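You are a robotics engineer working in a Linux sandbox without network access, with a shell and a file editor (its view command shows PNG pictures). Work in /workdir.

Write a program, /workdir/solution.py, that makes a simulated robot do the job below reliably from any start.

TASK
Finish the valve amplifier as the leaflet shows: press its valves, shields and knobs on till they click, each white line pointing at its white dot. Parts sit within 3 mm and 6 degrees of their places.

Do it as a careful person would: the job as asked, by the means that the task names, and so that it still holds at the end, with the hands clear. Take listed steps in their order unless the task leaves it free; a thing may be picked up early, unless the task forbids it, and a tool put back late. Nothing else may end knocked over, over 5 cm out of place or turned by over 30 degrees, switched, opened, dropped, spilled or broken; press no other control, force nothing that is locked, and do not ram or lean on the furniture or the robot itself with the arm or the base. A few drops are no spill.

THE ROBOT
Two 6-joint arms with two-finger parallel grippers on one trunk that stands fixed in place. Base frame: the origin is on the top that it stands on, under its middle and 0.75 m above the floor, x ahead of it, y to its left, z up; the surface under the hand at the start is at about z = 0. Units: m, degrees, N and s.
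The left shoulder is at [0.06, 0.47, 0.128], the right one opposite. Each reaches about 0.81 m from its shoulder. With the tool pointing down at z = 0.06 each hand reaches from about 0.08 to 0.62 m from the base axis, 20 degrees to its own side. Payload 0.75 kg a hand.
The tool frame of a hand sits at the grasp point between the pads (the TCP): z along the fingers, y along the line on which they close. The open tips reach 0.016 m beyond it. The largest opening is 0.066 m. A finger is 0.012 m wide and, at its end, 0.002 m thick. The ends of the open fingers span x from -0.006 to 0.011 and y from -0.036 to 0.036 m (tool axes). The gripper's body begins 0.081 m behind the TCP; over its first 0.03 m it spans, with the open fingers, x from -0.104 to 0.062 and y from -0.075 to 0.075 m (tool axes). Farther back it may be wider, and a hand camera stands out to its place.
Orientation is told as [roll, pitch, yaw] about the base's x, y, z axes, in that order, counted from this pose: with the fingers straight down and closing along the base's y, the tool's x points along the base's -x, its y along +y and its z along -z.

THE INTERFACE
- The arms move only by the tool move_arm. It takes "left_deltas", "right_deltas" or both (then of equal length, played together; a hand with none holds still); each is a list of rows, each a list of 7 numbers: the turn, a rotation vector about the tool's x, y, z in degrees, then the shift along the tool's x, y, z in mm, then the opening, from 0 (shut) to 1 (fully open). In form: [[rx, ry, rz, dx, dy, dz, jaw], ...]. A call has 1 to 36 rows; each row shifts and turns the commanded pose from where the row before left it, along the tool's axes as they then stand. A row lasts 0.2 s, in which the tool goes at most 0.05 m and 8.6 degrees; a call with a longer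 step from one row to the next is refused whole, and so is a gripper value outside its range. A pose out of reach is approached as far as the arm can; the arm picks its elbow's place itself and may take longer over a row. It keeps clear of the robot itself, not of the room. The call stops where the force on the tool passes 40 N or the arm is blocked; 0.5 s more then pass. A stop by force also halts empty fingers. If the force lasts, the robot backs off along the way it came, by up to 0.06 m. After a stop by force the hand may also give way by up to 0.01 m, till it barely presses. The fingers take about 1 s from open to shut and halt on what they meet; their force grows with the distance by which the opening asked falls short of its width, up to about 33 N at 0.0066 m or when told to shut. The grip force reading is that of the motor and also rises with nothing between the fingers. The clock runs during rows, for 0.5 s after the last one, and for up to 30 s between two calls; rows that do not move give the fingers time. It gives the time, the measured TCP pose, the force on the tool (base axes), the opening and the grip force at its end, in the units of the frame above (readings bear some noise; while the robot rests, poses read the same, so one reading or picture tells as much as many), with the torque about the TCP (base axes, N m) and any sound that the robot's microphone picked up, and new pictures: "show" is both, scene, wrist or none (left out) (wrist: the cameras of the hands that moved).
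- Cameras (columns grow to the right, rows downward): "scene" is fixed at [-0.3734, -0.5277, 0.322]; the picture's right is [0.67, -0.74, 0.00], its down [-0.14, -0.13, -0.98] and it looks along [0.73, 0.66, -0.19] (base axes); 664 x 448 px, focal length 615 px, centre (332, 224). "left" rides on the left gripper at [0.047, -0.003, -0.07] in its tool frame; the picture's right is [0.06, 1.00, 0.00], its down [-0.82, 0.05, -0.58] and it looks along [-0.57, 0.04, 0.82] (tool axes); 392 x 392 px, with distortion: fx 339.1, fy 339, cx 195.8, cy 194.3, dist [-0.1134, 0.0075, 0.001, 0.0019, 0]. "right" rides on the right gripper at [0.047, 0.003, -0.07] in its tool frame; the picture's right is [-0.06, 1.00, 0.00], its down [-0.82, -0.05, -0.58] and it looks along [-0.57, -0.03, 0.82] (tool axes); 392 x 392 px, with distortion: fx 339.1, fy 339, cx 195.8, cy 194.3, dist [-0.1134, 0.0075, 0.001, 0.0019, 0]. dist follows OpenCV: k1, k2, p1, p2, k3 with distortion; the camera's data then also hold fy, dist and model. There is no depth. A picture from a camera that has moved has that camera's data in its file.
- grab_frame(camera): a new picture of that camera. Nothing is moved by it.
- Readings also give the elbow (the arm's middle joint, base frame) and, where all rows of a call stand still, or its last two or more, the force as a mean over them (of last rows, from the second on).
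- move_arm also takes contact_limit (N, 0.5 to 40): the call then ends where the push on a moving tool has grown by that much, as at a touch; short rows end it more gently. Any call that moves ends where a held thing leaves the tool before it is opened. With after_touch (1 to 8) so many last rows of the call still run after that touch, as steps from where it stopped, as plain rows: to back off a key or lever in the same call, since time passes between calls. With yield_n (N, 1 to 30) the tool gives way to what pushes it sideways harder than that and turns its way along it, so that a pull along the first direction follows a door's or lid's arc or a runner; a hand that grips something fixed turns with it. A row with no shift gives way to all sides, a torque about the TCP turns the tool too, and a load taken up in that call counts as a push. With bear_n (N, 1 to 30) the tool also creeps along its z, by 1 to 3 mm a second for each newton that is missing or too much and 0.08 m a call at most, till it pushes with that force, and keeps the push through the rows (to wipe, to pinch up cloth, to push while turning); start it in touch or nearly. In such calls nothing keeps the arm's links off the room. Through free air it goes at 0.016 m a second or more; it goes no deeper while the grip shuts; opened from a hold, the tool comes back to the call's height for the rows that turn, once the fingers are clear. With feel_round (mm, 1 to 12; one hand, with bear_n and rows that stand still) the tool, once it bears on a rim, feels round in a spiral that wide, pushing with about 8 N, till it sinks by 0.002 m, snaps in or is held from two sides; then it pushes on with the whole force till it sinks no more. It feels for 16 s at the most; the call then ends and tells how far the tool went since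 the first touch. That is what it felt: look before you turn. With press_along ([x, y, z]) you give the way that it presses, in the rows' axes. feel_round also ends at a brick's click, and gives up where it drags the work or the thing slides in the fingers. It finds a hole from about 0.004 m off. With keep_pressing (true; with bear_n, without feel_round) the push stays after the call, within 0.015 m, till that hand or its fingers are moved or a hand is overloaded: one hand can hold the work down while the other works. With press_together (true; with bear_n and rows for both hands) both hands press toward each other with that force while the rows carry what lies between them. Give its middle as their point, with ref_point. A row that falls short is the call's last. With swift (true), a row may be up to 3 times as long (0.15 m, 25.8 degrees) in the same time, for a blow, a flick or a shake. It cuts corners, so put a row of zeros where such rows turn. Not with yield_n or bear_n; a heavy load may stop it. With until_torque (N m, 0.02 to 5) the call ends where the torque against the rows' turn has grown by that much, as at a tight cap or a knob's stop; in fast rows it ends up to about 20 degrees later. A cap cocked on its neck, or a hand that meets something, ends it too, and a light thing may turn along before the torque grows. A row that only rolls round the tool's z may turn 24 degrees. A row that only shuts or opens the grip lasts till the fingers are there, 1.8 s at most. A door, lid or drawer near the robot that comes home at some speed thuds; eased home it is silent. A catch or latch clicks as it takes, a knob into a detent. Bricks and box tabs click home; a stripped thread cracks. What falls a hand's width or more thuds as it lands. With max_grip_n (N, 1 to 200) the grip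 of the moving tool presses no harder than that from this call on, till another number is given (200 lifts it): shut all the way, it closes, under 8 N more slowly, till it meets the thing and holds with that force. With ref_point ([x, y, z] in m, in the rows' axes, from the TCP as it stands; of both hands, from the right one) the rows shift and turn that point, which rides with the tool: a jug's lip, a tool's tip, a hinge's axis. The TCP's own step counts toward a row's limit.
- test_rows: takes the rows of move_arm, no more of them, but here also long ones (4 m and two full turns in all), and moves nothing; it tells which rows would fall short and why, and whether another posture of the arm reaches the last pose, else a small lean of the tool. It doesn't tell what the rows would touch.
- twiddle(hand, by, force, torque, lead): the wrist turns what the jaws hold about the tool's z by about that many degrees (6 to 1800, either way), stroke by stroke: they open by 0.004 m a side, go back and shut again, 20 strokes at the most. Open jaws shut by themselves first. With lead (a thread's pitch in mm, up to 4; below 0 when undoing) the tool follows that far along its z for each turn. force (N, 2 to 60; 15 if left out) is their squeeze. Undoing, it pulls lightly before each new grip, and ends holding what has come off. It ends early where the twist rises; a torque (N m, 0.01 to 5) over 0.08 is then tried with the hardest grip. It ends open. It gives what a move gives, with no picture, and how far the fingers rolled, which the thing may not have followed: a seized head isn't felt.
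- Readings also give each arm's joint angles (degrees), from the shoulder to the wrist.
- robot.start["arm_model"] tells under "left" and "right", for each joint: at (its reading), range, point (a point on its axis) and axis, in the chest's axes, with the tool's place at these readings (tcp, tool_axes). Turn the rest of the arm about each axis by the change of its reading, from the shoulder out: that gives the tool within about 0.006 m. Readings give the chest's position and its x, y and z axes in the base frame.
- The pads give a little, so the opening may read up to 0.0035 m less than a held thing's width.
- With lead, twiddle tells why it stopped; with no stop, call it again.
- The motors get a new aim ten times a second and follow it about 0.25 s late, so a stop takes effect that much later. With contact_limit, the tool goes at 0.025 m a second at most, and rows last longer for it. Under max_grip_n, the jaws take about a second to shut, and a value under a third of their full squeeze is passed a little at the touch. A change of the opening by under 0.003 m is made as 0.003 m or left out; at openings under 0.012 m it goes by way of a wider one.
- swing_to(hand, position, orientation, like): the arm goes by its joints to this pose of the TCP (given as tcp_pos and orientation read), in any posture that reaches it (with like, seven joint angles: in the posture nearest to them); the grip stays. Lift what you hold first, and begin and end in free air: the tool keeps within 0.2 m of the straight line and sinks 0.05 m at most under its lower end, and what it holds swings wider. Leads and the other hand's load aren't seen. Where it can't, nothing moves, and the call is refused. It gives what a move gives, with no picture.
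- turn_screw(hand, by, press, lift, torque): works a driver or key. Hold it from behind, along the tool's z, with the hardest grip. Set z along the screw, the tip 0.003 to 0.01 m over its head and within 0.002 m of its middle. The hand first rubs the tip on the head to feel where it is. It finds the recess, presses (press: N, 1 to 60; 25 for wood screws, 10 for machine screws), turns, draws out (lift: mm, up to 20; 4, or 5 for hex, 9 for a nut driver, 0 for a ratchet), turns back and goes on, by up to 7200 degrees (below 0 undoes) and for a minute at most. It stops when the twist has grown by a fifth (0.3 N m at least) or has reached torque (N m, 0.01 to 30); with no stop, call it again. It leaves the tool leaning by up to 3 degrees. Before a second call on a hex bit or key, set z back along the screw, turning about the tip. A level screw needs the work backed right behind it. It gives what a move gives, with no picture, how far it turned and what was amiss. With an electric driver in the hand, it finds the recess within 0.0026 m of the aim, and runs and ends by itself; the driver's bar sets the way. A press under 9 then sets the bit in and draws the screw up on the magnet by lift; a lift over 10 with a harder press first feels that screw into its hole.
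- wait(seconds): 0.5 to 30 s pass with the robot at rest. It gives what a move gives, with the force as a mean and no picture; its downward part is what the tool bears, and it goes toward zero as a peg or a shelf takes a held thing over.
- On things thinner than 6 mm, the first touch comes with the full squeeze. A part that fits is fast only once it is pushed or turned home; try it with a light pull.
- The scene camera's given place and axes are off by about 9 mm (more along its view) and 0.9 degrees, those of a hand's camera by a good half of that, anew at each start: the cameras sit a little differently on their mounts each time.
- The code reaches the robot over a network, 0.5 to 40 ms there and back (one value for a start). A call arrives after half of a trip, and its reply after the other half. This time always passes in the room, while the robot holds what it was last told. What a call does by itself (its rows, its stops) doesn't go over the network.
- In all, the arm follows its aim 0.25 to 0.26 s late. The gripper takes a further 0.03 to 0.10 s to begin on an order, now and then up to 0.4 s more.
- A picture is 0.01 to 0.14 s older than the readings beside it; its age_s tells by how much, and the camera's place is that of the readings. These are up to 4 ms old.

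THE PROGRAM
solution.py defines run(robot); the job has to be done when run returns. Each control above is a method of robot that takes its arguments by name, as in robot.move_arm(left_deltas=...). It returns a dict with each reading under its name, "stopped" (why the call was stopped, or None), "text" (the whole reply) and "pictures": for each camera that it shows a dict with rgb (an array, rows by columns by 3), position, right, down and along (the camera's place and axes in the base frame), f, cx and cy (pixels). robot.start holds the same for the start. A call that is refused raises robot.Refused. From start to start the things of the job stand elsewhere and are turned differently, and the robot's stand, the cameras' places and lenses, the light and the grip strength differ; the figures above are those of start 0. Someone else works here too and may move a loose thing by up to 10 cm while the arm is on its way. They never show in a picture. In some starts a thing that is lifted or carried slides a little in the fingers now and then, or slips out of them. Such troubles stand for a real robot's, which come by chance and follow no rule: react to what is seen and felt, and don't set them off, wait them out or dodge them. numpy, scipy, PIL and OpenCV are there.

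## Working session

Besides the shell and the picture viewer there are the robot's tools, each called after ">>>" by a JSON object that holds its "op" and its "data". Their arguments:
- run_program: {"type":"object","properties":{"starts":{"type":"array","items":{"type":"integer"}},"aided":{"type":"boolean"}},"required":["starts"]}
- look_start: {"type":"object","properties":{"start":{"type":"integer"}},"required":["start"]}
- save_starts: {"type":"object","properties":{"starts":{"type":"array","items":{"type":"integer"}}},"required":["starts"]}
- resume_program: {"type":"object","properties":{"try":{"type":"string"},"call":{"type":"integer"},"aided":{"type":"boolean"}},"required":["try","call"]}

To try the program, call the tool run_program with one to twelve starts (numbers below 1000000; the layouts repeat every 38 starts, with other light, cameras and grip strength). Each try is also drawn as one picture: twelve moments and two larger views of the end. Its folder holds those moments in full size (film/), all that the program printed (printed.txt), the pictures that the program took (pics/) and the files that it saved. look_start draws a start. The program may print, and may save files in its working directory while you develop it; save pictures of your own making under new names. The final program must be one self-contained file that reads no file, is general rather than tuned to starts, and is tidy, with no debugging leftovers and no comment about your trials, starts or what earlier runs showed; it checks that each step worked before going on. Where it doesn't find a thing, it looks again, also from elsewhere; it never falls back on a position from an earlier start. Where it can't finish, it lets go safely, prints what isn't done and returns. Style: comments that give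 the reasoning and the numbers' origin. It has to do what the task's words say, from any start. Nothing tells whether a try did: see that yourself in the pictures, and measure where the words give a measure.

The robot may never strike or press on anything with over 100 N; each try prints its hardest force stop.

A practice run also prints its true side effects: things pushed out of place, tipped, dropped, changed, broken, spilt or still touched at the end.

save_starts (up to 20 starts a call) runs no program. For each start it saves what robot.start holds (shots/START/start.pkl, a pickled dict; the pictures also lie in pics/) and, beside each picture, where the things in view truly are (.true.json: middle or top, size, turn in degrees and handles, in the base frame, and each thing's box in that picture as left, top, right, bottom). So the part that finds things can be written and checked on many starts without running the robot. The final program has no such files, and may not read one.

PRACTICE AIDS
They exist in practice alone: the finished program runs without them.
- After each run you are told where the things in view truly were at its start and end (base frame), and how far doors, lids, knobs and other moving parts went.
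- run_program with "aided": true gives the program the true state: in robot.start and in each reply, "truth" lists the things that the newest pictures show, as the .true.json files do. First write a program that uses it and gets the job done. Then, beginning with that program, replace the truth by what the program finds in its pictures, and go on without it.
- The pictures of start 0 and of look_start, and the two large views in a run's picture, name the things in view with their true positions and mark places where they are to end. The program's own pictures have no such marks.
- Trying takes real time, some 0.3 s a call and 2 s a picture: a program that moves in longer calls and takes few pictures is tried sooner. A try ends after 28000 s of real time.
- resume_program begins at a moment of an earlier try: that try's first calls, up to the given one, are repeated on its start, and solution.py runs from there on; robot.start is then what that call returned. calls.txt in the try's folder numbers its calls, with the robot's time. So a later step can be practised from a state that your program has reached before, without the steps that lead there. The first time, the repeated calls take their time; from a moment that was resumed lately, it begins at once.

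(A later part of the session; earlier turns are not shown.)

```bash
cd /workdir; for s in 117 192; do echo == $s; awk '/plan knob/{f=1} f' runs/043_start$s/log.txt | grep -v " amp \| put \|examine" | cut -c1-230 | head -42; done
```

```text
== 117
1306 153 plan knob left c5.1 r4.7 h12 b11 p21 roll295 g6.8 > UP [239. 392.   9.] cpu 161
1346 155    pre0.18 [closed w20.2 e-0.7,0.6,0.4 t0/0 y-0.2]
1372 157    [hover e0.6,0.9,0.5 t0/0] [down w20.2 e1.3,1.1,-0.2 t0/0 y-0.5]
1400 163 plan knob left c0.2 r4.8 h12 b9 p1 roll27 g6.6 > GOAL [284. 127.  61.] cpu 166
1423 165    pre0.28 [closed w20.2 e0.2,0.2,-0.5 t0/0 y-0.4]
1423 165 INJECT 17
1458 168    [L-0.5 c1.08 e0.3,0.0,-0.4 t0/0 y-0.0] 8:9.3 2:2.9 [L-0.3 c1.01 e0.6,-0.2,-0.6 t0/0 y-1.0] F14:7 F18:17 <snap> F22:21 d[ 0.4  0.  -3.3] [pressed w20.2 e0.0,0.7,0.0 t0/0 y-1.5]
1478 173 knob miss 17.4 17.1/1.26 17.8/1.24 17.4/1.23 e-0.2,0.8,0.0 t0/0 y-18.0
1503 177    SET left [closed w20.5 e-0.2,0.9,-0.0 t0/0 y-0.6] [L1.2 c1.03 e-0.2,0.9,-0.0 t0/0 y-0.6] SLID[-0.2  0.  -0.9],0 [L4.9 c0.97 e0.1,0.7,0.8 t0/0 y-4.8] [L0.2 c0.95 e0.1,0.7,0.8 t0/0 y-0.7]
1530 181 knob miss 0.2 0.0/1.29 0.9/1.11 -0.1/1.21 e-0.2,0.8,0.0 t0/0 y-1.0
1552 185 plan knob right c1.3 r4.0 h12 b9 p10 roll90 g4.0 > GOAL [287.  65.  61.] cpu 175
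1579 187    pre0.28 [closed w20.9 e-1.8,-0.0,0.3 t0/0 y0.2]
1579 187 INJECT 10
1579 187    
1579 187 SETBACK a knob has slid so that it can't be brought to its place
1597 189    [hover e-0.9,0.1,0.7 t0/0] [down w20.9 e-1.8,0.6,0.1 t0/0 y1.1]
1625 194 knob miss 0.6 0.3/1.18 0.5/1.06 0.9/1.19 e-0.2,0.8,0.0 t0/0 y-1.0
1647 198 plan knob right c1.3 r4.4 h11 b10 p11 roll92 g4.5 > GOAL [287.  65.  61.] cpu 181
1672 200    pre0.31 [closed w20.9 e-1.8,0.4,0.2 t0/0 y0.1]
1672 200 INJECT 10
1672 200    
1672 200 SETBACK a knob has slid so that it can't be brought to its place
1694 202    [hover e-1.5,0.1,0.1 t0/0] [down w20.9 e-1.4,0.3,0.1 t0/0 y0.1]
1727 207 knob miss 0.4 0.1/1.17 0.6/0.97 0.6/1.19 e-0.2,0.8,0.0 t0/0 y-1.0
1749 211 plan knob right c1.1 r4.3 h12 b10 p10 roll94 g4.6 > GOAL [287.  65.  61.] cpu 186
1775 213    pre0.27 [closed w20.9 e-1.7,1.0,0.0 t0/0 y-0.6]
1775 213 INJECT 10
1775 213    
1775 213 SETBACK a knob has slid so that it can't be brought to its place
1797 215    [hover e-0.7,0.3,0.4 t0/0] [down w20.9 e-1.2,0.5,0.4 t0/0 y-0.5]
1820 220 knob miss 0.6 0.8/1.17 0.4/1.19 0.6/0.94 e-0.2,0.8,0.0 t0/0 y-1.0
1837 224 plan knob right c1.2 r4.3 h11 b10 p11 roll94 g4.3 > GOAL [287.  65.  61.] cpu 190
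1863 226    pre0.28 [closed w20.9 e-1.0,0.9,0.0 t0/0 y-0.4]
1863 226 INJECT 10
1863 226    
1863 226 SETBACK a knob has slid so that it can't be brought to its place
1887 228    [hover e-1.5,1.0,0.5 t0/0] [down w20.9 e-1.2,0.2,-0.2 t0/0 y-0.3]
1912 233 knob miss 0.5 0.4/1.17 0.3/0.95 0.6/1.19 e-0.2,0.8,0.0 t0/0 y-1.0
1933 237 plan knob right c1.2 r4.2 h11 b10 p10 roll94 g4.2 > GOAL [287.  65.  61.] cpu 195
1961 239    pre0.30 [closed w20.9 e-2.0,0.8,0.2 t0/0 y0.3]
1961 239 INJECT 10
1961 239    
== 192
1848 223 plan knob right c142.3 r4.2 h12 b13 p-51 roll0 g5.1 > LIE [ 206. -283.   12.] cpu 242
1884 225    pre0.42 [closed w20.7 e-1.8,-0.0,-0.9 t0/0 y-1.8]
1913 227    [hover e-2.4,0.3,-0.3 t90/91] [down w20.7 e-3.2,-0.0,-0.5 t90/90]
1944 233 plan knob left c8.0 r4.0 h12 b12 p-40 roll315 g4.0 > UP [411. 163.   9.] cpu 251
1990 235    pre0.34 [closed w20.7 e-1.6,0.1,-1.0 t0/0 y0.6]
2023 237    [hover e0.8,-1.0,0.4 t0/0] [down w20.7 e-0.1,-1.2,-0.1 t0/0 y0.4]
2060 243 plan knob left c0.2 r4.7 h12 b9 p1 roll30 g6.5 > GOAL [376.  82.  61.] cpu 258
2082 245    pre0.32 [closed w20.4 e0.8,-1.0,-0.2 t0/0 y-0.3]
2082 245 INJECT 17
2107 248    [L-0.1 c1.07 e0.3,-1.4,0.1 t0/0 y-0.2] 8:6.6 2:1.4 [L0.0 c1.05 e0.1,-1.5,-0.7 t0/1 y-1.0] F14:14 <snap> F18:17 d[-0.1  0.2 -1.3] [pressed w20.4 e-0.0,-1.3,-0.1 t0/0 y-1.8]
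2125 253 knob miss 18.7 18.6/0.97 18.8/0.77 18.7/1.01 e0.0,-1.0,0.0 t0/0 y-19.0
2158 257    SET left [closed w20.4 e-0.1,-1.0,0.0 t0/0 y-0.3] [L-0.3 c1.05 e-0.1,-1.0,0.0 t0/0 y-0.3] [L5.8 c1.05 e0.2,-0.7,0.1 t0/0 y-6.0] [L0.6 c1.03 e0.1,-0.7,0.2 t0/0 y-0.8]
2178 261 knob miss 0.9 1.2/0.95 0.6/0.95 0.8/0.75 e0.0,-1.0,0.0 t0/0 y-1.0
2200 265 plan knob right c21.7 r3.5 h9 b12 p90 roll316 g4.6 > LIE [ 157. -148.   12.] cpu 273
2234 267    pre0.31 [closed w20.1 e-2.2,0.1,-0.4 t89/88]
2258 269    [hover e-1.9,0.7,-0.4 t90/89] [down w20.1 e-2.0,0.5,0.3 t90/89]
2291 275 plan knob right c31.2 r3.8 h11 b12 p-49 roll88 g5.0 > UP [ 185. -227.    9.] cpu 284
2322 277    pre0.31 [closed w20.4 e-2.8,0.8,-0.9 t87/88]
2347 279    [hover e-2.2,1.1,0.1 t0/2] [down w20.1 e-3.1,0.7,-0.2 t0/2 y-111.2]
2378 285 plan knob right c14.6 r2.1 h12 b13 p-31 roll68 g4.5 > UP [177. 153.   9.] cpu 295
2415 287    pre0.29 [closed w20.1 e-2.7,1.0,-1.0 t0/0 y-1.8]
2444 289    [hover e1.2,1.4,0.3 t0/0] [down w20.1 e1.0,0.6,0.6 t0/1 y-1.0]
2485 295 plan knob left c0.4 r4.7 h12 b9 p9 roll18 g4.8 > GOAL [314.  82.  61.] cpu 302
2510 297    pre0.36 [closed w20.1 e1.1,0.1,0.3 t0/0 y-1.2]
2510 297 INJECT 10
2535 300    [L0.8 c1.08 e-0.2,-1.4,-0.4 t0/0 y-1.0] 8:9.5 2:4.4 [L-0.5 c1.10 e0.1,-0.6,0.5 t0/0 y0.1] F14:10 <snap> F18:18 d[-0.3  0.1 -4.2] [pressed w20.1 e-0.2,-0.5,0.3 t0/0 y0.6]
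2556 305 knob miss 8.8 8.8/0.98 8.9/0.98 8.5/0.61 e0.0,0.0,0.0 t0/0 y-9.0
2579 308    SET left [closed w20.7 e0.1,0.0,-0.0 t0/0 y-0.1] [L-0.1 c1.04 e0.1,0.0,-0.0 t0/0 y-0.1] [L0.3 c1.04 e0.2,-0.0,0.0 t0/0 y-0.6]
2599 312 knob miss 0.6 0.7/0.98 -1.2/0.61 0.6/1.06 e0.0,0.0,0.0 t0/0 y-1.0
2621 316 plan knob right c9.9 r3.5 h11 b12 p41 roll90 g7.8 > UP [ 408. -160.    9.] cpu 317
2659 318    pre0.36 [closed w20.1 e-2.0,0.6,-0.3 t88/88]
2686 320    [hover e-1.3,-0.9,0.3 t0/0] [down w20.1 e-1.8,-1.2,-0.1 t0/0 y110.6]
2720 326 plan knob right c2.1 r4.3 h12 b11 p10 roll225 g5.1 > GOAL [252.  81.  61.] cpu 321
2748 328    pre0.27 [closed w20.7 e-1.7,-1.6,-1.0 t0/0 y-1.9]
2748 328 INJECT -18
2748 328    
2748 328 SETBACK a knob has slid so that it can't be brought to its place
2773 330    [hover e-1.4,-1.6,-0.7 t0/0] [down w20.7 e-1.9,-1.7,-1.2 t0/0 y-2.1]
2791 335 knob miss 0.8 0.9/0.91 0.7/0.89 0.6/0.83 e0.0,0.0,0.0 t0/0 y-1.0
2810 338 knob miss 0.7 0.9/0.91 0.4/0.77 0.6/0.79 e0.0,-1.0,0.0 t0/0 y-1.0
2835 342 plan knob right c2.0 r4.5 h12 b10 p10 roll225 g4.5 > GOAL [252.  81.  61.] cpu 326
2868 344    pre0.27 [closed w20.7 e-1.4,-1.4,-1.1 t0/0 y1.7]
```

```bash
cd /workdir && grep -h "knob miss\|SET " runs/043_start{170,118,119,121}/log.txt | sed 's/ e[-0-9.,]* t[0-9/]*//g' | cut -c1-170; grep -h "plan tall" -A3 runs/043_start192/log.txt | tail -5 | cut -c1-520
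```

```text
2080 247 knob miss 16.6 17.3/1.13 15.6/1.08 17.2/0.85 y-17.0
2120 251    SET left [closed w20.4 y-0.4] [L1.4 c1.12 y-0.4] [L4.4 c1.06 y-4.6] [L0.7 c1.05 y0.2]
2141 255 knob miss 0.7 1.4/1.04 -0.1/1.02 0.6/1.11 y0.0
2250 269 knob miss 9.5 9.7/1.24 9.7/0.68 8.8/1.02 y-10.0
2288 273    SET left [closed w21.0 y-0.5] [L-0.2 c1.06 y-0.5] [L2.3 c1.05 y-1.6] [L-0.6 c1.05 y1.2]
2308 277 knob miss -0.6 -0.1/1.16 -1.0/1.17 -0.5/0.89 y0.0
2416 291 knob miss -18.0 -18.0/1.25 -17.8/0.77 -17.9/1.22 y18.0
2447 295    SET right [closed w21.0 y0.0] [L0.2 c0.94 y0.0] [L-5.0 c0.96 y4.9] [L-0.2 c0.89 y-0.2]
2466 299 knob miss -0.8 -0.9/1.26 -0.6/1.16 -0.5/0.72 y0.0
1045 131 knob miss 17.5 17.8/1.22 16.8/1.20 18.0/1.11 y-17.0
1074 136    SET right [closed w20.9 y0.6] [L-0.2 c1.24 y0.6] SLID[-0.6  0.  -0.2],2 [L5.4 c1.28 y-4.8] [L1.2 c1.27 y-0.8] [L1.0 c1.26 y0.1]
1094 140 knob miss 1.5 1.5/1.27 1.4/1.21 1.5/0.78 y-1.0
1190 154 knob miss 9.7 9.8/1.29 9.3/0.94 9.4/0.83 y-9.0
1219 157    SET right [closed w20.0 y0.7] [L-0.6 c1.12 y0.7] [L-0.6 c1.12 y0.2]
1238 161 knob miss -0.8 -0.3/1.27 -1.3/1.23 -1.0/0.78 y1.0
1527 195 knob miss -17.6 -17.9/1.29 -17.3/1.23 -17.7/1.20 y18.0
1561 199    SET right [closed w20.9 y0.4] [L0.4 c0.86 y0.4] [L-4.5 c0.79 y4.9] [L-0.4 c0.81 y0.6]
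1586 203 knob miss -0.9 -0.9/1.27 -0.9/1.23 -0.9/1.29 y1.0
2334 273 knob miss 19.3 19.1/1.14 19.6/1.12 19.0/0.99 y-19.0
2363 277    SET left [closed w20.3 y0.3] [L0.0 c1.19 y0.3] [L4.7 c1.10 y-4.8] [L0.3 c1.09 y-0.9]
2389 281 knob miss 0.4 0.2/1.15 0.7/1.15 0.4/1.08 y0.0
2666 315 knob miss 10.2 10.4/1.13 9.8/0.68 9.9/0.91 y-10.0
2702 318    SET left [closed w20.8 y0.2] [L-0.3 c1.18 y0.2] [L0.1 c1.15 y0.3]
2727 322 knob miss 1.4 2.9/1.07 0.6/1.16 1.2/1.16 y0.0
3006 356 knob miss -18.6 -18.8/1.11 -18.2/0.69 -18.4/1.10 y18.0
3040 360    SET left [closed w20.3 y-0.6] [L0.1 c0.84 y-0.6] [L-5.5 c0.76 y4.9] [L-0.8 c0.77 y-0.0]
3058 364 knob miss 0.4 0.6/1.24 -0.1/1.00 -0.3/0.81 y0.0
2036 240 knob miss 16.6 16.5/1.12 16.3/0.73 17.0/1.03 y-16.0
2068 244    SET right [closed w20.2 y0.6] [L-0.6 c1.05 y0.6] [L1.0 c1.11 y0.3] [L-1.2 c1.10 y1.1]
2086 248 knob miss -1.6 -1.2/1.13 -2.2/1.02 -2.1/0.75 y2.0
2176 263 knob miss 9.8 10.2/1.12 9.2/1.02 9.4/0.74 y-9.0
2203 267    SET right [closed w20.8 y0.8] [L0.1 c1.06 y0.8] [L0.8 c1.08 y-0.3] [L0.1 c1.09 y0.5]
2221 271 knob miss 0.2 -0.2/1.11 -0.2/0.68 1.0/1.00 y0.0
2556 315 knob miss -17.7 -17.7/1.10 -17.2/0.78 -17.9/0.78 y18.0
2588 319    SET right [closed w20.8 y0.3] [L0.2 c0.84 y0.3] [L-2.3 c0.86 y2.7] [L0.3 c0.88 y0.6]
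2608 323 knob miss -0.4 -0.5/1.10 -0.8/1.00 -0.1/1.03 y1.0
--
1476 190 plan tall valve left c0.2 r5.5 h81 b4 p-7 roll175 g5.9 > GOAL [240.  23.  99.] cpu 211
1507 192    pre0.20 [closed w26.9 e1.9,0.0,-0.5 t0/1 y-1.0]
1536 195    [L-2.7 c0.76 e-0.6,0.6,-1.3 t0/1 y-1.3] 8:6.9 2:1.8 [L0.5 c0.72 e-1.0,0.1,-0.9 t0/1 y-4.0] F14:14 F18:18 F22:23 <snap> F26:25 d[ 0.9  0.2 -2.8] [pressed w26.9 e-0.1,0.4,-1.7 t0/0 y-3.7]
1536 196   put e0.0,-0.0,0.0 t0/0 y-4.0 CLICKED
```

```bash
cd /workdir; ls; cat mkfinal.sh; wc -l src/*.py
```

```text
amp1.py
an.py
ba.py
cam.py
dat.py
e1.py
e10.py
e11.py
e12.py
e13.py
e14.py
e15.py
e16.py
e17.py
e18.py
e19.py
e2.py
e3.py
e4.py
e5.py
e6.py
e7.py
e8.py
e9.py
ed.py
final_039.py
final_040.py
fits.pkl
flat0.pkl
flat1.pkl
fr.py
ih.py
inhand.pkl
kfit.py
kfit2.py
kfit3.py
kin.py
lay.py
lg.py
lib0.py
lib1.py
lines.pkl
mk.sh
mkfinal.sh
mm.py
mont.py
mp.py
o0.txt
o1.txt
o2.txt
off.py
p1.py
p2.py
p3.py
pairs.pkl
parts0.pkl
parts1.pkl
pics
runs
sag.py
shots
show.py
side.py
solution.py
src
src_027
src_033
src_034
src_035
src_037
src_038
src_039
src_040
st.py
start0
t1.py
t10.py
t11.py
t12.py
t13.py
t14.py
t15.py
t16.py
t17.py
t18.py
t19.py
t2.py
t20.py
t21.py
t22.py
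t23.py
t24.py
t25.py
t26.py
t27.py
t28.py
t29.py
t3.py
t30.py
t31.py
t32.py
t33.py
t34.py
t35.py
t36.py
t37.py
t38.py
t39.py
t4.py
t40.py
t41.py
t42.py
t43.py
t44.py
t45.py
t46.py
t47.py
t48.py
t49.py
t5.py
t50.py
t51.py
t52.py
t53.py
t54.py
t55.py
t56.py
t57.py
t58.py
t59.py
t6.py
t60.py
t61.py
t62.py
t63.py
t64.py
t7.py
t70.py
t71.py
t72.py
t73.py
t74.py
t75.py
t76.py
t77.py
t8.py
t9.py
tab.py
v
vv.pkl
x_common.py
x_dev.py
python3 - <<'PY'
import re
s=''.join(open(f).read() for f in sorted(__import__('glob').glob('/workdir/src/*.py')))
s=re.sub(r'    def note\(self, \*things\):  # DEV\n        pass  # DEV\n\n','',s)
s=''.join(l for l in s.splitlines(True) if 'self.note(' not in l and '# DEV' not in l)
open('/workdir/solution.py','w').write(s)
PY
python3 -c "import solution"; wc solution.py
   348 src/a_base.py
   193 src/b_view.py
   240 src/c_world.py
   549 src/d_find.py
   239 src/e_plan.py
   720 src/f_job.py
  2289 total
```

```bash
cd /workdir; cat src/f_job.py
```

```text
# --------------------------------------------------------------------------- the job

# The leaflet's steps. Of the two shields the inner one goes first, while it has room on one side.
STEPS = [(SHORT, 0), (SHORT, 1), (TALL, 2), (TALL, 3), (SHIELD, 1), (SHIELD, 0), (KNOB, 0), (KNOB, 1), (KNOB, 2)]
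MOVES_FOR_A_STEP = 14
# A spigot or a shaft finds its hole from 1.5 mm off, so tries 2 mm apart leave no gap.
# The hand itself scatters by 1 mm, so the middle is worth a second try.
SEARCH = [0 * EX] * 2 + [heading(k * 60 * DEG) * 2 * MM for k in (0, 2, 4, 1, 3, 5)] + [
    heading(k * 30 * DEG) * 3.8 * MM for k in range(12)]
# How far behind its goal the tool may come to rest without having met anything.
SLACK = 3 * MM
# The joints' friction shows as up to 15 N; more than that is a touch. While the arm keeps moving the same
# way, that reading changes by less than 4 N from step to step.
FIRM_TOUCH, LIGHT_TOUCH = 17, 4
# Push fits go home under 30 N at most; at 40 N the robot stops by itself.
PRESS_FORCES = (14, 18, 22, 26, 30, 33)
# The quality of a fit is about 0.25 where a part is, and under 0.05 where there is none.
LIKELY, CERTAIN = 0.07, 0.13
# A valve's white line has a contrast of 0.5 to 1.2; a highlight, or a line in glare, has under 0.4.
# A knob's line is short, so its direction is uncertain unless it shows better than that.
LEGIBLE = {SHORT: 0.42, TALL: 0.42, KNOB: 0.7}


class Job:
    def __init__(self, robot):
        self.driver = Driver(robot)
        self.arms = list(self.driver.arms.values())
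        self.scene = Scene(self.arms)
        self.rng = np.random.default_rng(0)
        self.overview, self.last_seen = [], {}
        self.worked_at, self.mended, self.excused = np.zeros(3), [], 0
        # The arm at work, the part in its hand, that part's pose in the tool frame and a picture of it there.
        self.arm, self.part, self.held, self.sight = self.arms[0], None, None, None

    # ------------------------------------------------------------------ moving

    def obstacles(self, arm):
        other, = (other for other in self.arms if other is not arm)
        return self.scene.solids(self.part) + arm_solids(other, self.driver.joints(other))

    def balls(self, arm):
        if self.part is None:
            return hand_balls(arm.opening)
        skin = self.held @ self.part.kind.skin[::3]
        return hand_balls(self.driver.width(arm), np.c_[skin, np.zeros(len(skin))])

    def go(self, arm, q):
        """Moves through free air; False if it didn't get there. From a stop it goes back the way it came."""
        if not arm.in_step:
            self.driver.take_command(arm)
        route = find_route(self.obstacles(arm), arm, self.driver.joints(arm), q, self.balls(arm), self.rng)
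        for via in route or []:
            start = self.driver.joints(arm)
            try:
                self.driver.follow(arm, [via])
            except Stopped:
                self.check_hold()
                self.driver.follow(arm, [start])
                return False
        return bool(route)

    def use(self, arm):
        """The arms take turns, so the other one gets out of the way."""
        if arm is not self.arm:
            self.go(self.arm, PARKED)
            self.arm = arm

    def use_nearer(self, point):
        self.use(min(self.arms, key=lambda arm: np.linalg.norm(arm.shoulder - point) - 0.05 * (arm is self.arm)))

    def slide(self, tool):
        """Moves in a straight line."""
        start = self.driver.tool(self.arm)
        count = int(start.gap(tool)[0] / (12 * MM)) + 1
        self.driver.follow(self.arm, [self.arm.solve(start.toward(tool, (k + 1) / count)) for k in range(count)])

    def sink(self, tool, steering, touch=FIRM_TOUCH):
        """Moves down to a pose, and gives how far the tool stays behind. Where friction holds it back it comes
        on when more is asked; where it doesn't, it has met something. Friction also makes a sinking arm stray
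        sideways. The shift `steering` makes up for both, and is improved in place while the way is free."""
        out, lead, behind = way_out(tool), 0, np.inf
        while True:
            self.slide(tool.shifted(steering - out * lead))
            before, behind = behind, (self.driver.tool(self.arm).p - tool.p) @ out
            if behind < SLACK:
                break
            if before - behind < 1.2 * MM or self.driver.force(self.arm) @ out > touch:
                return behind
            lead += 3 * MM
        tip = self.held @ (-UP * self.part.kind.length / 2) if self.part else np.zeros(3)
        steering -= 0.7 * (self.driver.tool(self.arm) @ tip - tool @ tip) + out * lead
        steering.clip(np.array([-4, -4, -6]) * MM, np.array([4, 4, 1]) * MM, out=steering)
        return behind

    def descend(self, tool, last):
        """Comes down to a height above a tool pose, in steps so short that a touch on the way stays light."""
        arm, out, steering = self.arm, way_out(tool), np.zeros(3)
        height = (self.driver.tool(arm).p - tool.p) @ out
        self.driver.settle(arm, tool.shifted(out * height), 1 * MM, 2)
        while height > last:
            height = max(height - (7 if height > 20 * MM else 4.5) * MM, last)
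            if self.sink(tool.shifted(out * height), steering) > SLACK:
                arm.barred.append(arm.solve(tool))
                raise Setback("the hand met something on its way down")

    def clear_of(self, tool, least, balls):
        """The lowest pose on the way out of a tool pose in which the hand is in free air."""
        solids, best = self.obstacles(self.arm), (-np.inf, tool)
        for rise in least + np.arange(0, 90, 10) * MM:
            pose = tool.shifted(way_out(tool) * rise)
            q = self.arm.reach(pose)
            if q is None:
                break
            best = max(best, (min(*arm_rooms(solids, self.arm, q, balls), 14 * MM), pose), key=lambda option: option[0])
        return best[1]

    def approach(self, tool, least):
        above = self.clear_of(tool, least, self.balls(self.arm))
        if above is tool or not self.go(self.arm, self.arm.solve(above)):
            raise Setback("there is no way there")
        # Over many rows, the robot's command drifts some millimetres from the one that is tracked.
        self.driver.take_command(self.arm)

    def reach_for(self, arm, tool, opening):
        self.use(arm)
        self.driver.set_opening(arm, opening)
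        self.approach(tool, 30 * MM)

    def withdraw(self, least=20 * MM):
        """An empty hand rises till its fingers could also shut."""
        balls = np.vstack([self.balls(self.arm)] + [hand_balls(0)] * (self.part is None))
        self.slide(self.clear_of(self.driver.tool(self.arm), least, balls))

    # ------------------------------------------------------------------ looking

    def evidences(self, views):
        return [Evidence(view, self.scene.boxes()) for view in views]

    def others(self, part):
        return [other for other in self.scene.parts if other is not part]

    def view_of(self, target, distances, slants, merit):
        """Takes a picture from the best viewpoint that the arm can get to, if there is any."""
        arm, start = self.arm, self.driver.joints(self.arm)
        options = viewpoints(self.obstacles(arm), arm, start, target, distances, slants, merit, self.rng)
        for _, q in zip(range(6), options):
            if self.go(arm, q):
                if arm.opening < FULL_OPENING:
                    self.driver.set_opening(arm, FULL_OPENING)
                return self.driver.look(arm)
        return None

    def views_of(self, target, count, distances=(0.28, 0.34)):
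        """Pictures from above and from sides as different as may be."""
        views = []

        def novelty(directions, _):
            changes = [np.linalg.norm(directions - unit(view.camera.p - target), axis=1) for view in views]
            return np.min(changes, 0) if views else 4 * directions[:, 2]

        for _ in range(count):
            views += filter(None, [self.view_of(target, distances, (0, 35), novelty)])
        return views

    def find_amp(self):
        """Looks down on one place within reach after another, from the middle outward, and twice if need be."""
        for x, y in [(0.3, 0.05), (0.3, 0.2), (0.3, -0.1), (0.38, 0.1), (0.22, 0), (0.3, -0.25), (0.3, 0.35)] * 2:
            self.use_nearer([x, y, 0])
            for view in self.views_of(np.array([x, y, DECK]), 1):
                amp = search_amp(view)
                if amp:
                    return flat_pose(*amp.p[:2], yaw_of(amp))
        raise Missing("the amplifier is not to be seen")

    def calibrate_arms(self):
        """Each arm looks at the amplifier from postures as different as may be."""
        amp, sightings = self.find_amp(), []
        for arm in sorted(self.arms, key=lambda arm: arm is not self.arm):
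            self.use(arm)
            tried = []

            def novelty(directions, postures):
                changes = [np.linalg.norm((postures - q) * [2, 2, 1.5, 1, 1.3, 0.6], axis=1) for q in tried]
                return np.min(changes, 0) if tried else directions[:, 2]

            for _ in range(16):
                view = self.view_of(amp @ AMID_MARKS, (0.17, 0.3), (0, 38), novelty)
                if not view:
                    continue
                tried.append(view.q)
                seen, marks, _ = track_amp(view, amp, 20 * MM)
                if len(marks) < 12:
                    seen, marks, _ = track_amp(view, search_amp(view) or amp, 3 * MM)
                if len(marks) >= 12:
                    sightings.append((view, view.camera.inv() @ seen))
                    amp, misses = calibrate(self.arms, amp, sightings)
                    if sum(view.arm is arm and miss < 1.5 * MM for (view, _), miss in zip(sightings, misses)) >= 9:
                        break
        self.scene.amp = amp

    def sight_amp(self, near, count):
        """The amplifier's pose as the mean of some views; None if they don't show it near the given pose."""
        tracked = [track_amp(view, near, 3 * MM) for view in self.views_of(near @ AMID_MARKS, count, (0.22, 0.3))]
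        steps = [np.r_[UP * wrapped(yaw_of(amp) - yaw_of(near)), (amp @ (UP * DECK) - near.p)[:2], 0]
                 for amp, marks, _ in tracked if len(marks) >= 10]
        return near.nudged(np.mean(steps, 0)) if steps else None

    def follow_amp(self):
        """The amplifier is light and may have been shifted, along with what is fitted on it."""
        old = self.scene.amp
        amp = self.sight_amp(old, 1)
        self.note("amp", amp and amp.gap(old))
        if amp and np.dot(amp.gap(old), (1, 0.08)) < 2 * MM:
            return
        if not amp:
            evidences = [Evidence(view, []) for view in self.views_of(old @ AMID_MARKS, 4)]
            amp = find_flat(AMPLIFIER, evidences, old.p[:2] - 0.11, old.p[:2] + 0.11,
                            yaw_of(old) + np.array([-0.7, 0.7]), self.rng)
        amp = amp and self.sight_amp(amp, 4)
        if not amp:
            raise Setback("the amplifier is not to be seen")
        self.scene.amp = amp
        for part in self.scene.fitted():
            part.pose = goal_place(amp, *part.fitted).pose

    def follow_board(self):
        """Each valve that goes into the foam or out of it drags the board by a few millimetres."""
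        old = self.scene.valve_board
        self.use_nearer(old.p)
        views = self.views_of(old @ (UP * FOAM_TOP), 4, (0.22, 0.27))
        self.scene.valve_board = None
        board = find_flat(VALVE_BOARD, self.evidences(views), old.p[:2] - 30 * MM, old.p[:2] + 30 * MM,
                          yaw_of(old) + np.array([-0.3, 0.3]), self.rng)
        self.scene.valve_board = board or old
        if not board:
            raise Missing("the valves' board is not where it was")

    def survey(self):
        """Finds the boards, the leaflet and the parts that are still loose. The valves belong on the left,
        the other parts on the right."""
        scene, rng, y, views = self.scene, self.rng, self.scene.amp.p[1], {}
        for arm in sorted(self.arms, key=lambda arm: arm is not self.arm):
            self.use(arm)
            views[arm.side] = [view for x, out in ((0.2, 0.17), (0.4, 0.17), (0.42, 0.35), (0.2, 0.35))
                               for view in self.views_of(np.array([x, y + np.sign(arm.shoulder[1]) * out, 20 * MM]), 4)]
        left, right = views["left"], views["right"]
        self.overview = left + right
        scene.leaflet = scene.leaflet or find_flat(LEAFLET, self.evidences(left[4:8] + right[4:8]),
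                                                   (0.48, y - 0.22), (0.68, y + 0.22), (-2, -1.15), rng)
        scene.valve_board = scene.knob_board = None
        scene.valve_board = self.find_board(VALVE_BOARD, left[:8], y + 0.25)
        scene.knob_board = self.find_board(KNOB_BOARD, right[:8], y - 0.25)
        scene.parts = scene.fitted()
        scene.fence()
        self.gather(VALVES, left, (0.08, y + 0.05, 0), (0.54, y + 0.45, 8 * MM))
        self.gather((SHIELD, KNOB), right, (0.08, y - 0.42, 0), (0.54, y - 0.05, 8 * MM))
        for kind in scene.missing():
            self.search(kind, self.last_seen.get(kind, [0.3, y + (0.18 if kind in VALVES else -0.18), 0]))
        scene.heaps, scene.surveyed = find_heaps(self.evidences(self.overview), scene), True

    def find_board(self, shape, views, y):
        """Where the given views don't show a board, more are taken of the place beside the amplifier."""
        middle, spread = np.array([0.3, y, 0]), (0.18, 0.15)
        for _ in range(3):
            board = find_flat(shape, self.evidences(views), middle[:2] - spread, middle[:2] + spread,
                              (0, np.pi), self.rng)
            if board:
                break
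            self.use_nearer(middle)
            views = self.views_of(middle, 6)
        return board

    def gather(self, kinds, views, low, high, sure=CERTAIN, lenience=0.0):
        """Adds what the views show of missing parts; those that are not sure have to pass a closer look.
        Gives the ones that have failed it."""
        known = len(self.scene.parts)
        if set(kinds) & set(self.scene.missing()):
            find_parts(kinds, self.evidences(views), self.scene, low, high, self.rng, lenience)
        self.scene.fence()
        return [part for part in self.scene.parts[known:] if part.quality < sure and not self.examine(part, LIKELY)]

    def search(self, kind, near):
        """Looks closely at one patch of the table after another for a part that the survey didn't show.
        It may also have fallen on the foam or the amplifier."""
        scene, faint = self.scene, []
        patches = [np.array([x, scene.amp.p[1] + k * 0.15, 0]) for x in (0.17, 0.31, 0.45) for k in range(-3, 4)]
        for patch in sorted(patches, key=lambda patch: np.linalg.norm(patch - near)):
            if kind in scene.missing():
< truncated lines 291-405 >
...etback(f"a {self.part.kind.name} has slid so that it can't be brought to its place")
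        return place.rolled()[roll]

    def straighten(self, goal, spans, least):
        """Turns a part that has entered its place till its white line points at the dot."""
        for _ in range(4):
            self.watch(True)
            at = self.driver.tool(self.arm) @ self.held
            miss = wrapped(yaw_of(goal.pose) - yaw_of(at))
            # The key leaves a valve 12 degrees of play and a knob under 25, so more is a misreading.
            # Only a knob can be set right later.
            if self.part.kind is KNOB and abs(miss) > 28 * DEG:
                return
            if self.part.kind is not KNOB and abs(miss) > 15 * DEG:
                raise Setback("a valve's line can't be read")
            self.aim(goal, spans, least)
            if abs(miss) < 1.2 * DEG:
                return
            self.slide(at.nudged(np.r_[UP * miss, 0, 0, 0]) @ self.held.inv())

    def check_tipping(self, pose):
        """A part that is pressed on a rim may tip between the pads, and then pushes the hand aside."""
        before, foot = self.held, -UP * self.part.kind.length / 2
        if self.part.kind is not SHIELD:
            self.watch(False)
        stray = np.linalg.norm((self.driver.tool(self.arm) @ self.held @ foot - pose @ foot)[:2])
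        if stray > 7 * MM or self.held.gap(before)[1] > 5 * DEG:
            raise Setback(f"a {self.part.kind.name} has tipped in the fingers")

    def lower(self, pose, entry):
        """Lowers the part into or onto something, to just short of its seat. Where it stays behind it has met
        a rim, and is tried anew a little to one side."""
        def tool(height, offset):
            return pose.shifted(UP * height + offset) @ self.held.inv()

        # A shield that is over its valve has little play, and would lever the valve out.
        driver, sleeve = self.driver, entry > 20 * MM
        height, snaps, steering = entry + 2 * MM, driver.snaps, np.zeros(3)
        for offset in np.array(SEARCH[1:8] * 2) * 0.6 if sleeve else SEARCH:
            # A run-up in free air teaches the steering.
            self.slide(tool(height + 12 * MM, offset))
            for ahead in (8, 4, 0):
                self.sink(tool(height + ahead * MM, offset), steering)
            touch, free = FIRM_TOUCH if sleeve else driver.force(self.arm)[2] + LIGHT_TOUCH, True
            while free:
                aim = max(height - 7 * MM, 2 * MM)
                height = aim + self.sink(tool(aim, offset), steering.copy(), touch)
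                self.note("low", aim, height, offset)
                self.check_hold()
                if height < 5.5 * MM or driver.snaps > snaps:
                    return
                free = aim > 4.5 * MM and height - aim < (SLACK if driver.force(self.arm)[2] < touch else SLACK / 2)
                touch = FIRM_TOUCH
            self.check_tipping(pose)
            # A rim stops a part 9 mm or more above its seat; below that it is in, and only sticks.
            if height < 7.5 * MM:
                return
            height = height + 2 * MM if sleeve else max(height, entry) + 2 * MM
        raise Setback(f"a {self.part.kind.name} doesn't go in")

    def lean(self, tool, force):
        """Commands the tool as far beyond a pose as it takes to push straight down there."""
        arm, q = self.arm, self.arm.solve(tool)
        self.driver.play(arm, [q + arm.sag(q) + arm.trim + arm.wind_up(q, np.r_[-UP * force, 0, 0, 0])] * 4)

    def relax(self):
        self.lean(self.driver.tool(self.arm), 0)

    def press(self, tool):
        """Pushes down ever harder till there is a click, or till the fingers slide. The soft arm would wander
        off under the load, so it is steered back over the given pose."""
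        snaps, aim, heights = self.driver.snaps, tool.p, []
        for force in PRESS_FORCES:
            here = self.driver.tool(self.arm).p
            heights.append(here[2])
            if self.driver.snaps > snaps or heights[:2][-1] - here[2] > 4 * MM:
                break
            aim = np.r_[(aim + 0.6 * (tool.p - here))[:2], here[2]]
            self.lean(Pose(tool.R, aim), force)
            self.note("press", force)
        # Let go under load, the arm would jump.
        self.relax()

    def push_home(self, part):
        """Presses a part in its place with the fingertips; on a shield they stand on either side of its hole.
        Gives how much higher than expected its top has turned out to be."""
        opening = (23 if part.kind is SHIELD else 4) * MM
        grips = np.array([(part.kind.length / 2, FINGER[-1, 0], pitch * DEG, roll, 0)
                          for pitch in (0, -12, 12, -24, 24) for roll in ROLLS])
        arm, grip = best_grip(self.arms, self.scene.solids(part), part, grips, opening)
        tool = part.pose @ grip_poses(grip)
        self.reach_for(arm, tool, opening)
        self.driver.settle(arm, tool.shifted(UP * 9 * MM))
        self.slide(tool.shifted(UP * 2 * MM))
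        self.press(tool)
        height = self.driver.tool(arm).p[2] - tool.p[2]
        self.withdraw()
        return height

    def put(self, place, spans, least):
        """Puts the held part down, or fits it. `least` is the room that the hand has to have there."""
        driver, arm = self.driver, self.arm
        snaps = driver.snaps
        # A shield is too smooth to be pressed while it is held; it gets a push from above later.
        pressed = place.final and self.part.kind is not SHIELD
        for _ in range(3):
            self.check_hold()
            pose = self.aim(place, spans, least)
            self.approach(pose @ self.held.inv(), place.entry + 14 * MM)
            if not self.watch(pressed):
                break
        pops = driver.pops
        if place.entry:
            self.lower(pose, place.entry)
        else:
            self.descend(pose @ self.held.inv(), 9 * MM)
            driver.settle(arm, pose.shifted(UP * 5 * MM) @ self.held.inv())
            self.slide(pose.shifted(UP * -1.5 * MM) @ self.held.inv())
        self.relax()
        if driver.pops > pops:
            raise Setback("a fitted part has popped out")
        # A valve can't be turned once it has clicked, so its line is set first.
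        if pressed and driver.snaps == snaps:
            self.straighten(place, spans, least)
        if pressed and driver.snaps == snaps:
            self.press(driver.tool(arm))
        self.release(pose, spans[1])

    def release(self, pose, opening):
        self.part.pose, self.part.lined, self.part = pose, False, None
        self.driver.set_opening(self.arm, opening)
        self.withdraw()

    def put_back(self):
        """After a setback, the part in the hand goes back to where it was taken from. Failing that, it is let
        down where it is. One that has clicked stays, since pulling on it would lift the amplifier."""
        part, spans = self.part, self.driver.width(self.arm) + np.array([1, 9]) * MM
        if part.fitted:
            self.relax()
            self.release(part.pose, spans[1])
            return
        plugged = part.upright() and (part.kind in VALVES or part.pose.p[2] > DECK)
        try:
            self.withdraw(25 * MM)
            self.put(Place(part.pose, plugged * goal_place(self.scene.amp, part.kind, 0).entry), spans, -6 * MM)
        except Setback:
            self.check_hold()
        while self.part:
            tool = self.driver.tool(self.arm)
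            lowest = (tool @ self.held @ part.kind.skin)[:, 2].min()
            if lowest < 0 or self.sink(tool.shifted(UP * -8 * MM), np.zeros(3)) > SLACK:
                self.relax()
                self.release(self.driver.tool(self.arm) @ self.held, spans[1])

    def set_knob(self, knob):
        """A knob keeps its play on the shaft after the click, so its line is checked from above and set right."""
        goal = goal_place(self.scene.amp, *knob.fitted)
        for _ in range(5):
            knob.pose = goal.pose
            miss = self.line_miss(knob)
            knob.lined = abs(miss) < 3.5 * DEG
            if knob.lined:
                return
            grips, holding = grip_grid(KNOB)
            holding = holding + unseen_cost(KNOB, grips, self.arm.mount())
            arm, grip = best_grip(self.arms, self.scene.solids(knob), knob, grips, grip_spans(KNOB, grips), holding)
            knob.pose, spans = goal.pose @ Pose(turn(UP * miss)), grip_spans(KNOB, grip)
            self.reach_for(arm, knob.pose @ grip_poses(grip), spans[1])
            self.grasp(knob, grip)
            self.straighten(goal, spans, -2 * MM)
            self.relax()
            self.release(goal.pose, spans[1])
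        print("Not certain: a knob's line may be off its dot.")
        knob.lined = True

    # ------------------------------------------------------------------ deciding

    def plan(self, part, goal):
        """Stops are weighed only if the way without them is poor."""
        scene, stops = self.scene, []
        for level in range(3):
            if level == 1 and part.kind not in VALVES:
                stops = level_places(scene, part, True, self.bare, self.rng)
            elif level == 1 and scene.valve_board:
                self.follow_board()
                stops = free_holes(scene, part)
            elif level == 2:
                stops += level_places(scene, part, False, self.bare, self.rng)
            plan = plan_move(self.arms, scene.solids(part), part, goal, stops, self.rng)
            if plan.cost < 5.5 + level * 4:
                break
        return plan

    def choose(self, kind, goal):
        """The first move toward a goal, for the first part that proves easy to get at. One that lies on the
        amplifier has to be cleared from there in any case."""
        loose, plans = sorted(self.scene.loose(kind), key=lambda part: -part.pose.R[2, 2]), []
        if not loose:
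            raise Missing(f"no {kind.name} is to be seen")
        for part in [part for part in loose if self.scene.on_amp(part)] or loose:
            self.last_seen[kind] = part.pose.p
            if not self.examine(part):
                raise Missing(f"a {kind.name} is not where it was")
            plans.append(self.plan(part, goal))
            self.note("plan", plans[-1])
            if plans[-1].room > 2 * MM:
                break
        return min(plans, key=lambda plan: plan.cost)

    def advance(self, step):
        """Makes one move toward a step: the one that fits its part, or one that puts it down handier."""
        driver, kind, goal = self.driver, step[0], goal_place(self.scene.amp, *step)
        plan = self.choose(kind, goal)
        if plan.room < -4 * MM:
            raise Setback(f"the hand can't get at a {kind.name}")
        part, final = plan.part, plan.place.final
        self.take(plan.arm, part, plan.grip)
        snaps, self.worked_at = driver.snaps, plan.place.pose.p
        try:
            self.put(plan.place, grip_spans(kind, plan.grip, RELEASE_GAP), min(plan.room - 2 * MM, 1 * MM))
            if final and driver.snaps == snaps:
                height = self.push_home(part)
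                if abs(height) > 3 * MM and driver.snaps == snaps:
                    part.pose = part.pose.shifted(UP * height)
                    raise Setback(f"a {kind.name} doesn't go home")
                part.fitted = step
        finally:
            if final and driver.snaps > snaps:
                part.fitted, part.pose = step, goal.pose

    def unheard(self):
        """How many of the parts that count as fitted have not been heard to click home and stay."""
        return len(self.scene.fitted()) - (self.driver.snaps - self.driver.pops) - self.excused

    def mend(self):
        """Presses the parts near the last place of work till all clicks are accounted for."""
        fitted = sorted(self.scene.fitted(), key=lambda part: np.linalg.norm(part.pose.p - self.worked_at))
        covered = [(SHORT, part.fitted[1]) for part in fitted if part.kind is SHIELD]
        for part in [part for part in fitted if part.fitted not in covered][:5]:
            if self.unheard() > 0 and part not in self.mended:
                self.mended.append(part)
                self.push_home(part)
        if self.unheard() > 0:
            print("Not certain: a part is in its place, but was not heard to click.")
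        self.excused, self.mended = self.excused + self.unheard(), []

    def take_stock(self):
        """Brings the scene up to date and makes sure of what has been fitted."""
        if self.scene.amp:
            self.follow_amp()
        else:
            self.calibrate_arms()
        if not self.scene.surveyed:
            self.survey()
        self.mend()
        for part in self.scene.fitted():
            if part.kind is KNOB and not part.lined:
                self.set_knob(part)

    def recover(self):
        """Empties the hand and brings it into free air."""
        self.check_hold()
        if self.part:
            self.put_back()
        else:
            self.withdraw()
        for part in self.scene.parts:
            part.lined = False

    def to_do(self):
        return [step for step in STEPS if step not in [part.fitted for part in self.scene.parts]]

    def note(self, *things):  # DEV
        pass  # DEV

    def work(self):
        """Makes moves till all is fitted. After a setback it recovers, and looks anew for missing or faint parts."""
        moves, shaken = Counter(), False
        for arm in self.arms:
            self.go(arm, PARKED)
        while moves[len(self.to_do())] < MOVES_FOR_A_STEP:
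            moves[len(self.to_do())] += 1
            try:
                if shaken:
                    self.recover()
                    shaken = False
                self.take_stock()
                if not self.to_do():
                    break
                self.advance(self.to_do()[0])
            except Exception as trouble:
                # Whatever has gone wrong, foreseen or not, the hand has to be made safe first.
                print(f"Setback: {trouble}.")
                self.note("SETBACK", trouble)
                shaken = True
                if isinstance(trouble, Missing) or any(part.quality < LIKELY and not part.fitted
                                                       for part in self.scene.parts):
                    self.scene.surveyed = False

    def finish(self):
        """Leaves the hands empty and clear, and tells what isn't done."""
        for _ in range(3):
            try:
                self.recover()
                if self.go(self.arm, PARKED):
                    break
            except Exception as trouble:
                print(f"Setback: {trouble}.")
        for kind, index in self.to_do():
            print(f"Not done: the {kind.name} in place {index + 1}, counted from the GAIN side.")


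def run(robot):
    job = Job(robot)
    job.work()
    job.finish()
```

```bash
cd /workdir; sed -n 286,410p src/f_job.py
```

```text
        It may also have fallen on the foam or the amplifier."""
        scene, faint = self.scene, []
        patches = [np.array([x, scene.amp.p[1] + k * 0.15, 0]) for x in (0.17, 0.31, 0.45) for k in range(-3, 4)]
        for patch in sorted(patches, key=lambda patch: np.linalg.norm(patch - near)):
            if kind in scene.missing():
                self.use_nearer(patch)
                views = self.views_of(patch + UP * 30 * MM, 6, (0.22, 0.28))
                faint += self.gather([kind], views, patch - [0.11, 0.11, 0], patch + [0.11, 0.11, DECK], np.inf, 0.06)
        # In deep shade glass hardly shows, so where nothing is likely the best of the faint fits is believed.
        for part in sorted(faint, key=lambda part: -part.quality):
            if kind in scene.missing() and part.quality > 0 and part.rests(scene):
                scene.parts.append(part)
                scene.fence()

    def bare(self, points):
        """Whether the table at these points has its usual colour in most views, so that nothing lies there."""
        shown = np.array([view.inside(view.project(points)) for view in self.overview])
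        return np.all(2 * (shown & coloured(self.overview, points)).sum(0) < shown.sum(0))

    def examine(self, part, least=None):
        """Close views tell just how a part lies, which end is its top and where its white line is. If they don't
        show it with the least quality, or else about as well as before, it is struck from the scene."""
        others, least = self.others(part), least or min(LIKELY, part.quality - 0.06)
        screens = self.scene.boxes() + self.scene.heaps + [other.solid() for other in others]
        axis, start = part.pose.R[:, 2], self.rng.uniform(0, 7)
        if part.upright():
            wishes = [heading(start + k * 90 * DEG) + UP for k in (0, 1, 2, 3, 0.5, 1.5, 2.5, 3.5)]
        else:
            ends, across = unit(axis - axis * UP), unit(np.cross(axis, UP))
            wishes = [ends + UP * 0.6, across + UP * 2, -ends + UP * 0.6, -across + UP * 2] * 2
        self.use_nearer(part.pose.p)
        evidences, part.quality = [], 0
        distances = (0.15, 0.22) if self.scene.surveyed else (0.2, 0.28)
        for count, wish in enumerate(wishes, 1):
            def merit(directions, _):
                sight = room(screens, part.pose.p + np.arange(20, 140, 10)[:, None, None] * MM * directions, 8 * MM)
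                return 3 * directions @ unit(wish) + 100 * np.minimum(sight.min(0) - 8 * MM, 0)

            evidences += self.evidences(filter(None, [self.view_of(part.pose.p, distances, (10, 62), merit)]))
            if count >= 4 and len(evidences) >= 2:
                if refit(part, evidences, others, self.rng) and part.quality > CERTAIN or part.quality < least - 0.07:
                    break
        # Views from above leave the height in some doubt, which doesn't count against a clear fit.
        if part.quality < least or not part.rests(self.scene, (9 if part.quality > 1.25 * CERTAIN else 4.5) * MM):
            self.scene.parts.remove(part)
        return part in self.scene.parts

    def line_miss(self, knob):
        """By how much a knob's line is turned from where it should be. Views in which glare hides it hardly count."""
        others, found = self.others(knob), [(0, 0.3)]
        for evidence in self.evidences(self.views_of(knob.pose.p, 3, (0.15, 0.19))):
            found.append(line_turn(KNOB, aligned(KNOB, knob.pose, evidence, 1.5 * MM, others)[0], evidence, others))
        self.note("knob", found)
        angles, contrasts = np.transpose(found)
        return np.average(angles, weights=contrasts ** 6)

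    # ------------------------------------------------------------------ handling

    def grasp(self, part, grip):
        """Lowers the open fingers round a part and shuts them."""
        driver, arm, tool = self.driver, self.arm, part.pose @ grip_poses(grip)
        self.descend(tool, 2 * MM)
        driver.settle(arm, tool, 0.8 * MM, 3)
        driver.set_opening(arm, 0)
        width, opening = grip_spans(part.kind, grip)
        # The pads give, so the opening reads up to 3.5 mm less than the part's width.
        if abs(driver.width(arm) + 1.5 * MM - width) > 4 * MM:
            driver.set_opening(arm, opening)
            raise Setback(f"the fingers missed a {part.kind.name}")
        # They also draw the part into their middle.
        held = driver.tool(arm).inv() @ part.pose
        self.part, self.held = part, Pose(axes_from(held.R[:, 2] * [1, 0, 1], held.R[:, 0]), held.p * [1, 0, 1])
        self.sight = Evidence(driver.look(arm), [])

    def take(self, arm, part, grip):
        """Picks a part up, after a last look to see that it is still there."""
        kind, pose = part.kind, part.pose
        self.reach_for(arm, pose @ grip_poses(grip), grip_spans(kind, grip)[1])
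        quality = aligned(kind, pose, *self.evidences([self.driver.look(arm)]), 1.5 * MM, self.others(part))[1]
        self.note("pre", quality)
        if quality < LIKELY:
            if not self.examine(part):
                raise Missing(f"a {kind.name} is not where it was")
            if part.pose.gap(pose)[0] > 2 * MM:
                raise Setback(f"a {kind.name} has been moved")
            part.pose = pose
            self.reach_for(arm, pose @ grip_poses(grip), grip_spans(kind, grip)[1])
        self.grasp(part, grip)
        self.withdraw(25 * MM)

    def check_hold(self):
        if self.part and self.driver.width(self.arm) < 2 * MM:
            kind, self.part = self.part.kind, None
            self.last_seen[kind] = self.driver.tool(self.arm).p
            raise Missing(f"a {kind.name} has slipped out")

    def watch(self, with_line):
        """Looks at the part in the hand and follows it if it has slid or, as its white line tells, rolled.
        True if that comes to more than 1.5 mm or 3 degrees."""
        kind, before = self.part.kind, self.held
        evidence = Evidence(self.driver.look(self.arm), [])
        self.check_hold()
        slide = slide_between(kind, self.held, self.sight, evidence, self.rng)
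        if slide:
            self.held, self.sight = slide @ self.held, evidence
            self.note("slid", before)
        if with_line:
            angle, contrast = line_turn(kind, evidence.view.tool @ self.held, evidence)
            self.note("line", evidence.view, angle, contrast)
            if contrast > LEGIBLE[kind]:
                self.held = self.held @ Pose(turn(UP * angle))
        return np.dot(self.held.gap(before), (1, 0.03)) > 1.5 * MM

    def aim(self, place, spans, least):
        """The held part's pose at a place, with the roll that suits the hand best."""
        tools = place.rolled() @ self.held.inv()
        costs, clearance = place.costs([self.arm], self.scene.solids(self.part), tools, spans)
        roll = np.argmin(costs[0] + place.onward)
        if clearance[roll] < least:
            raise Setback(f"a {self.part.kind.name} has slid so that it can't be brought to its place")
        return place.rolled()[roll]

    def straighten(self, goal, spans, least):
        """Turns a part that has entered its place till its white line points at the dot."""
        for _ in range(4):
```

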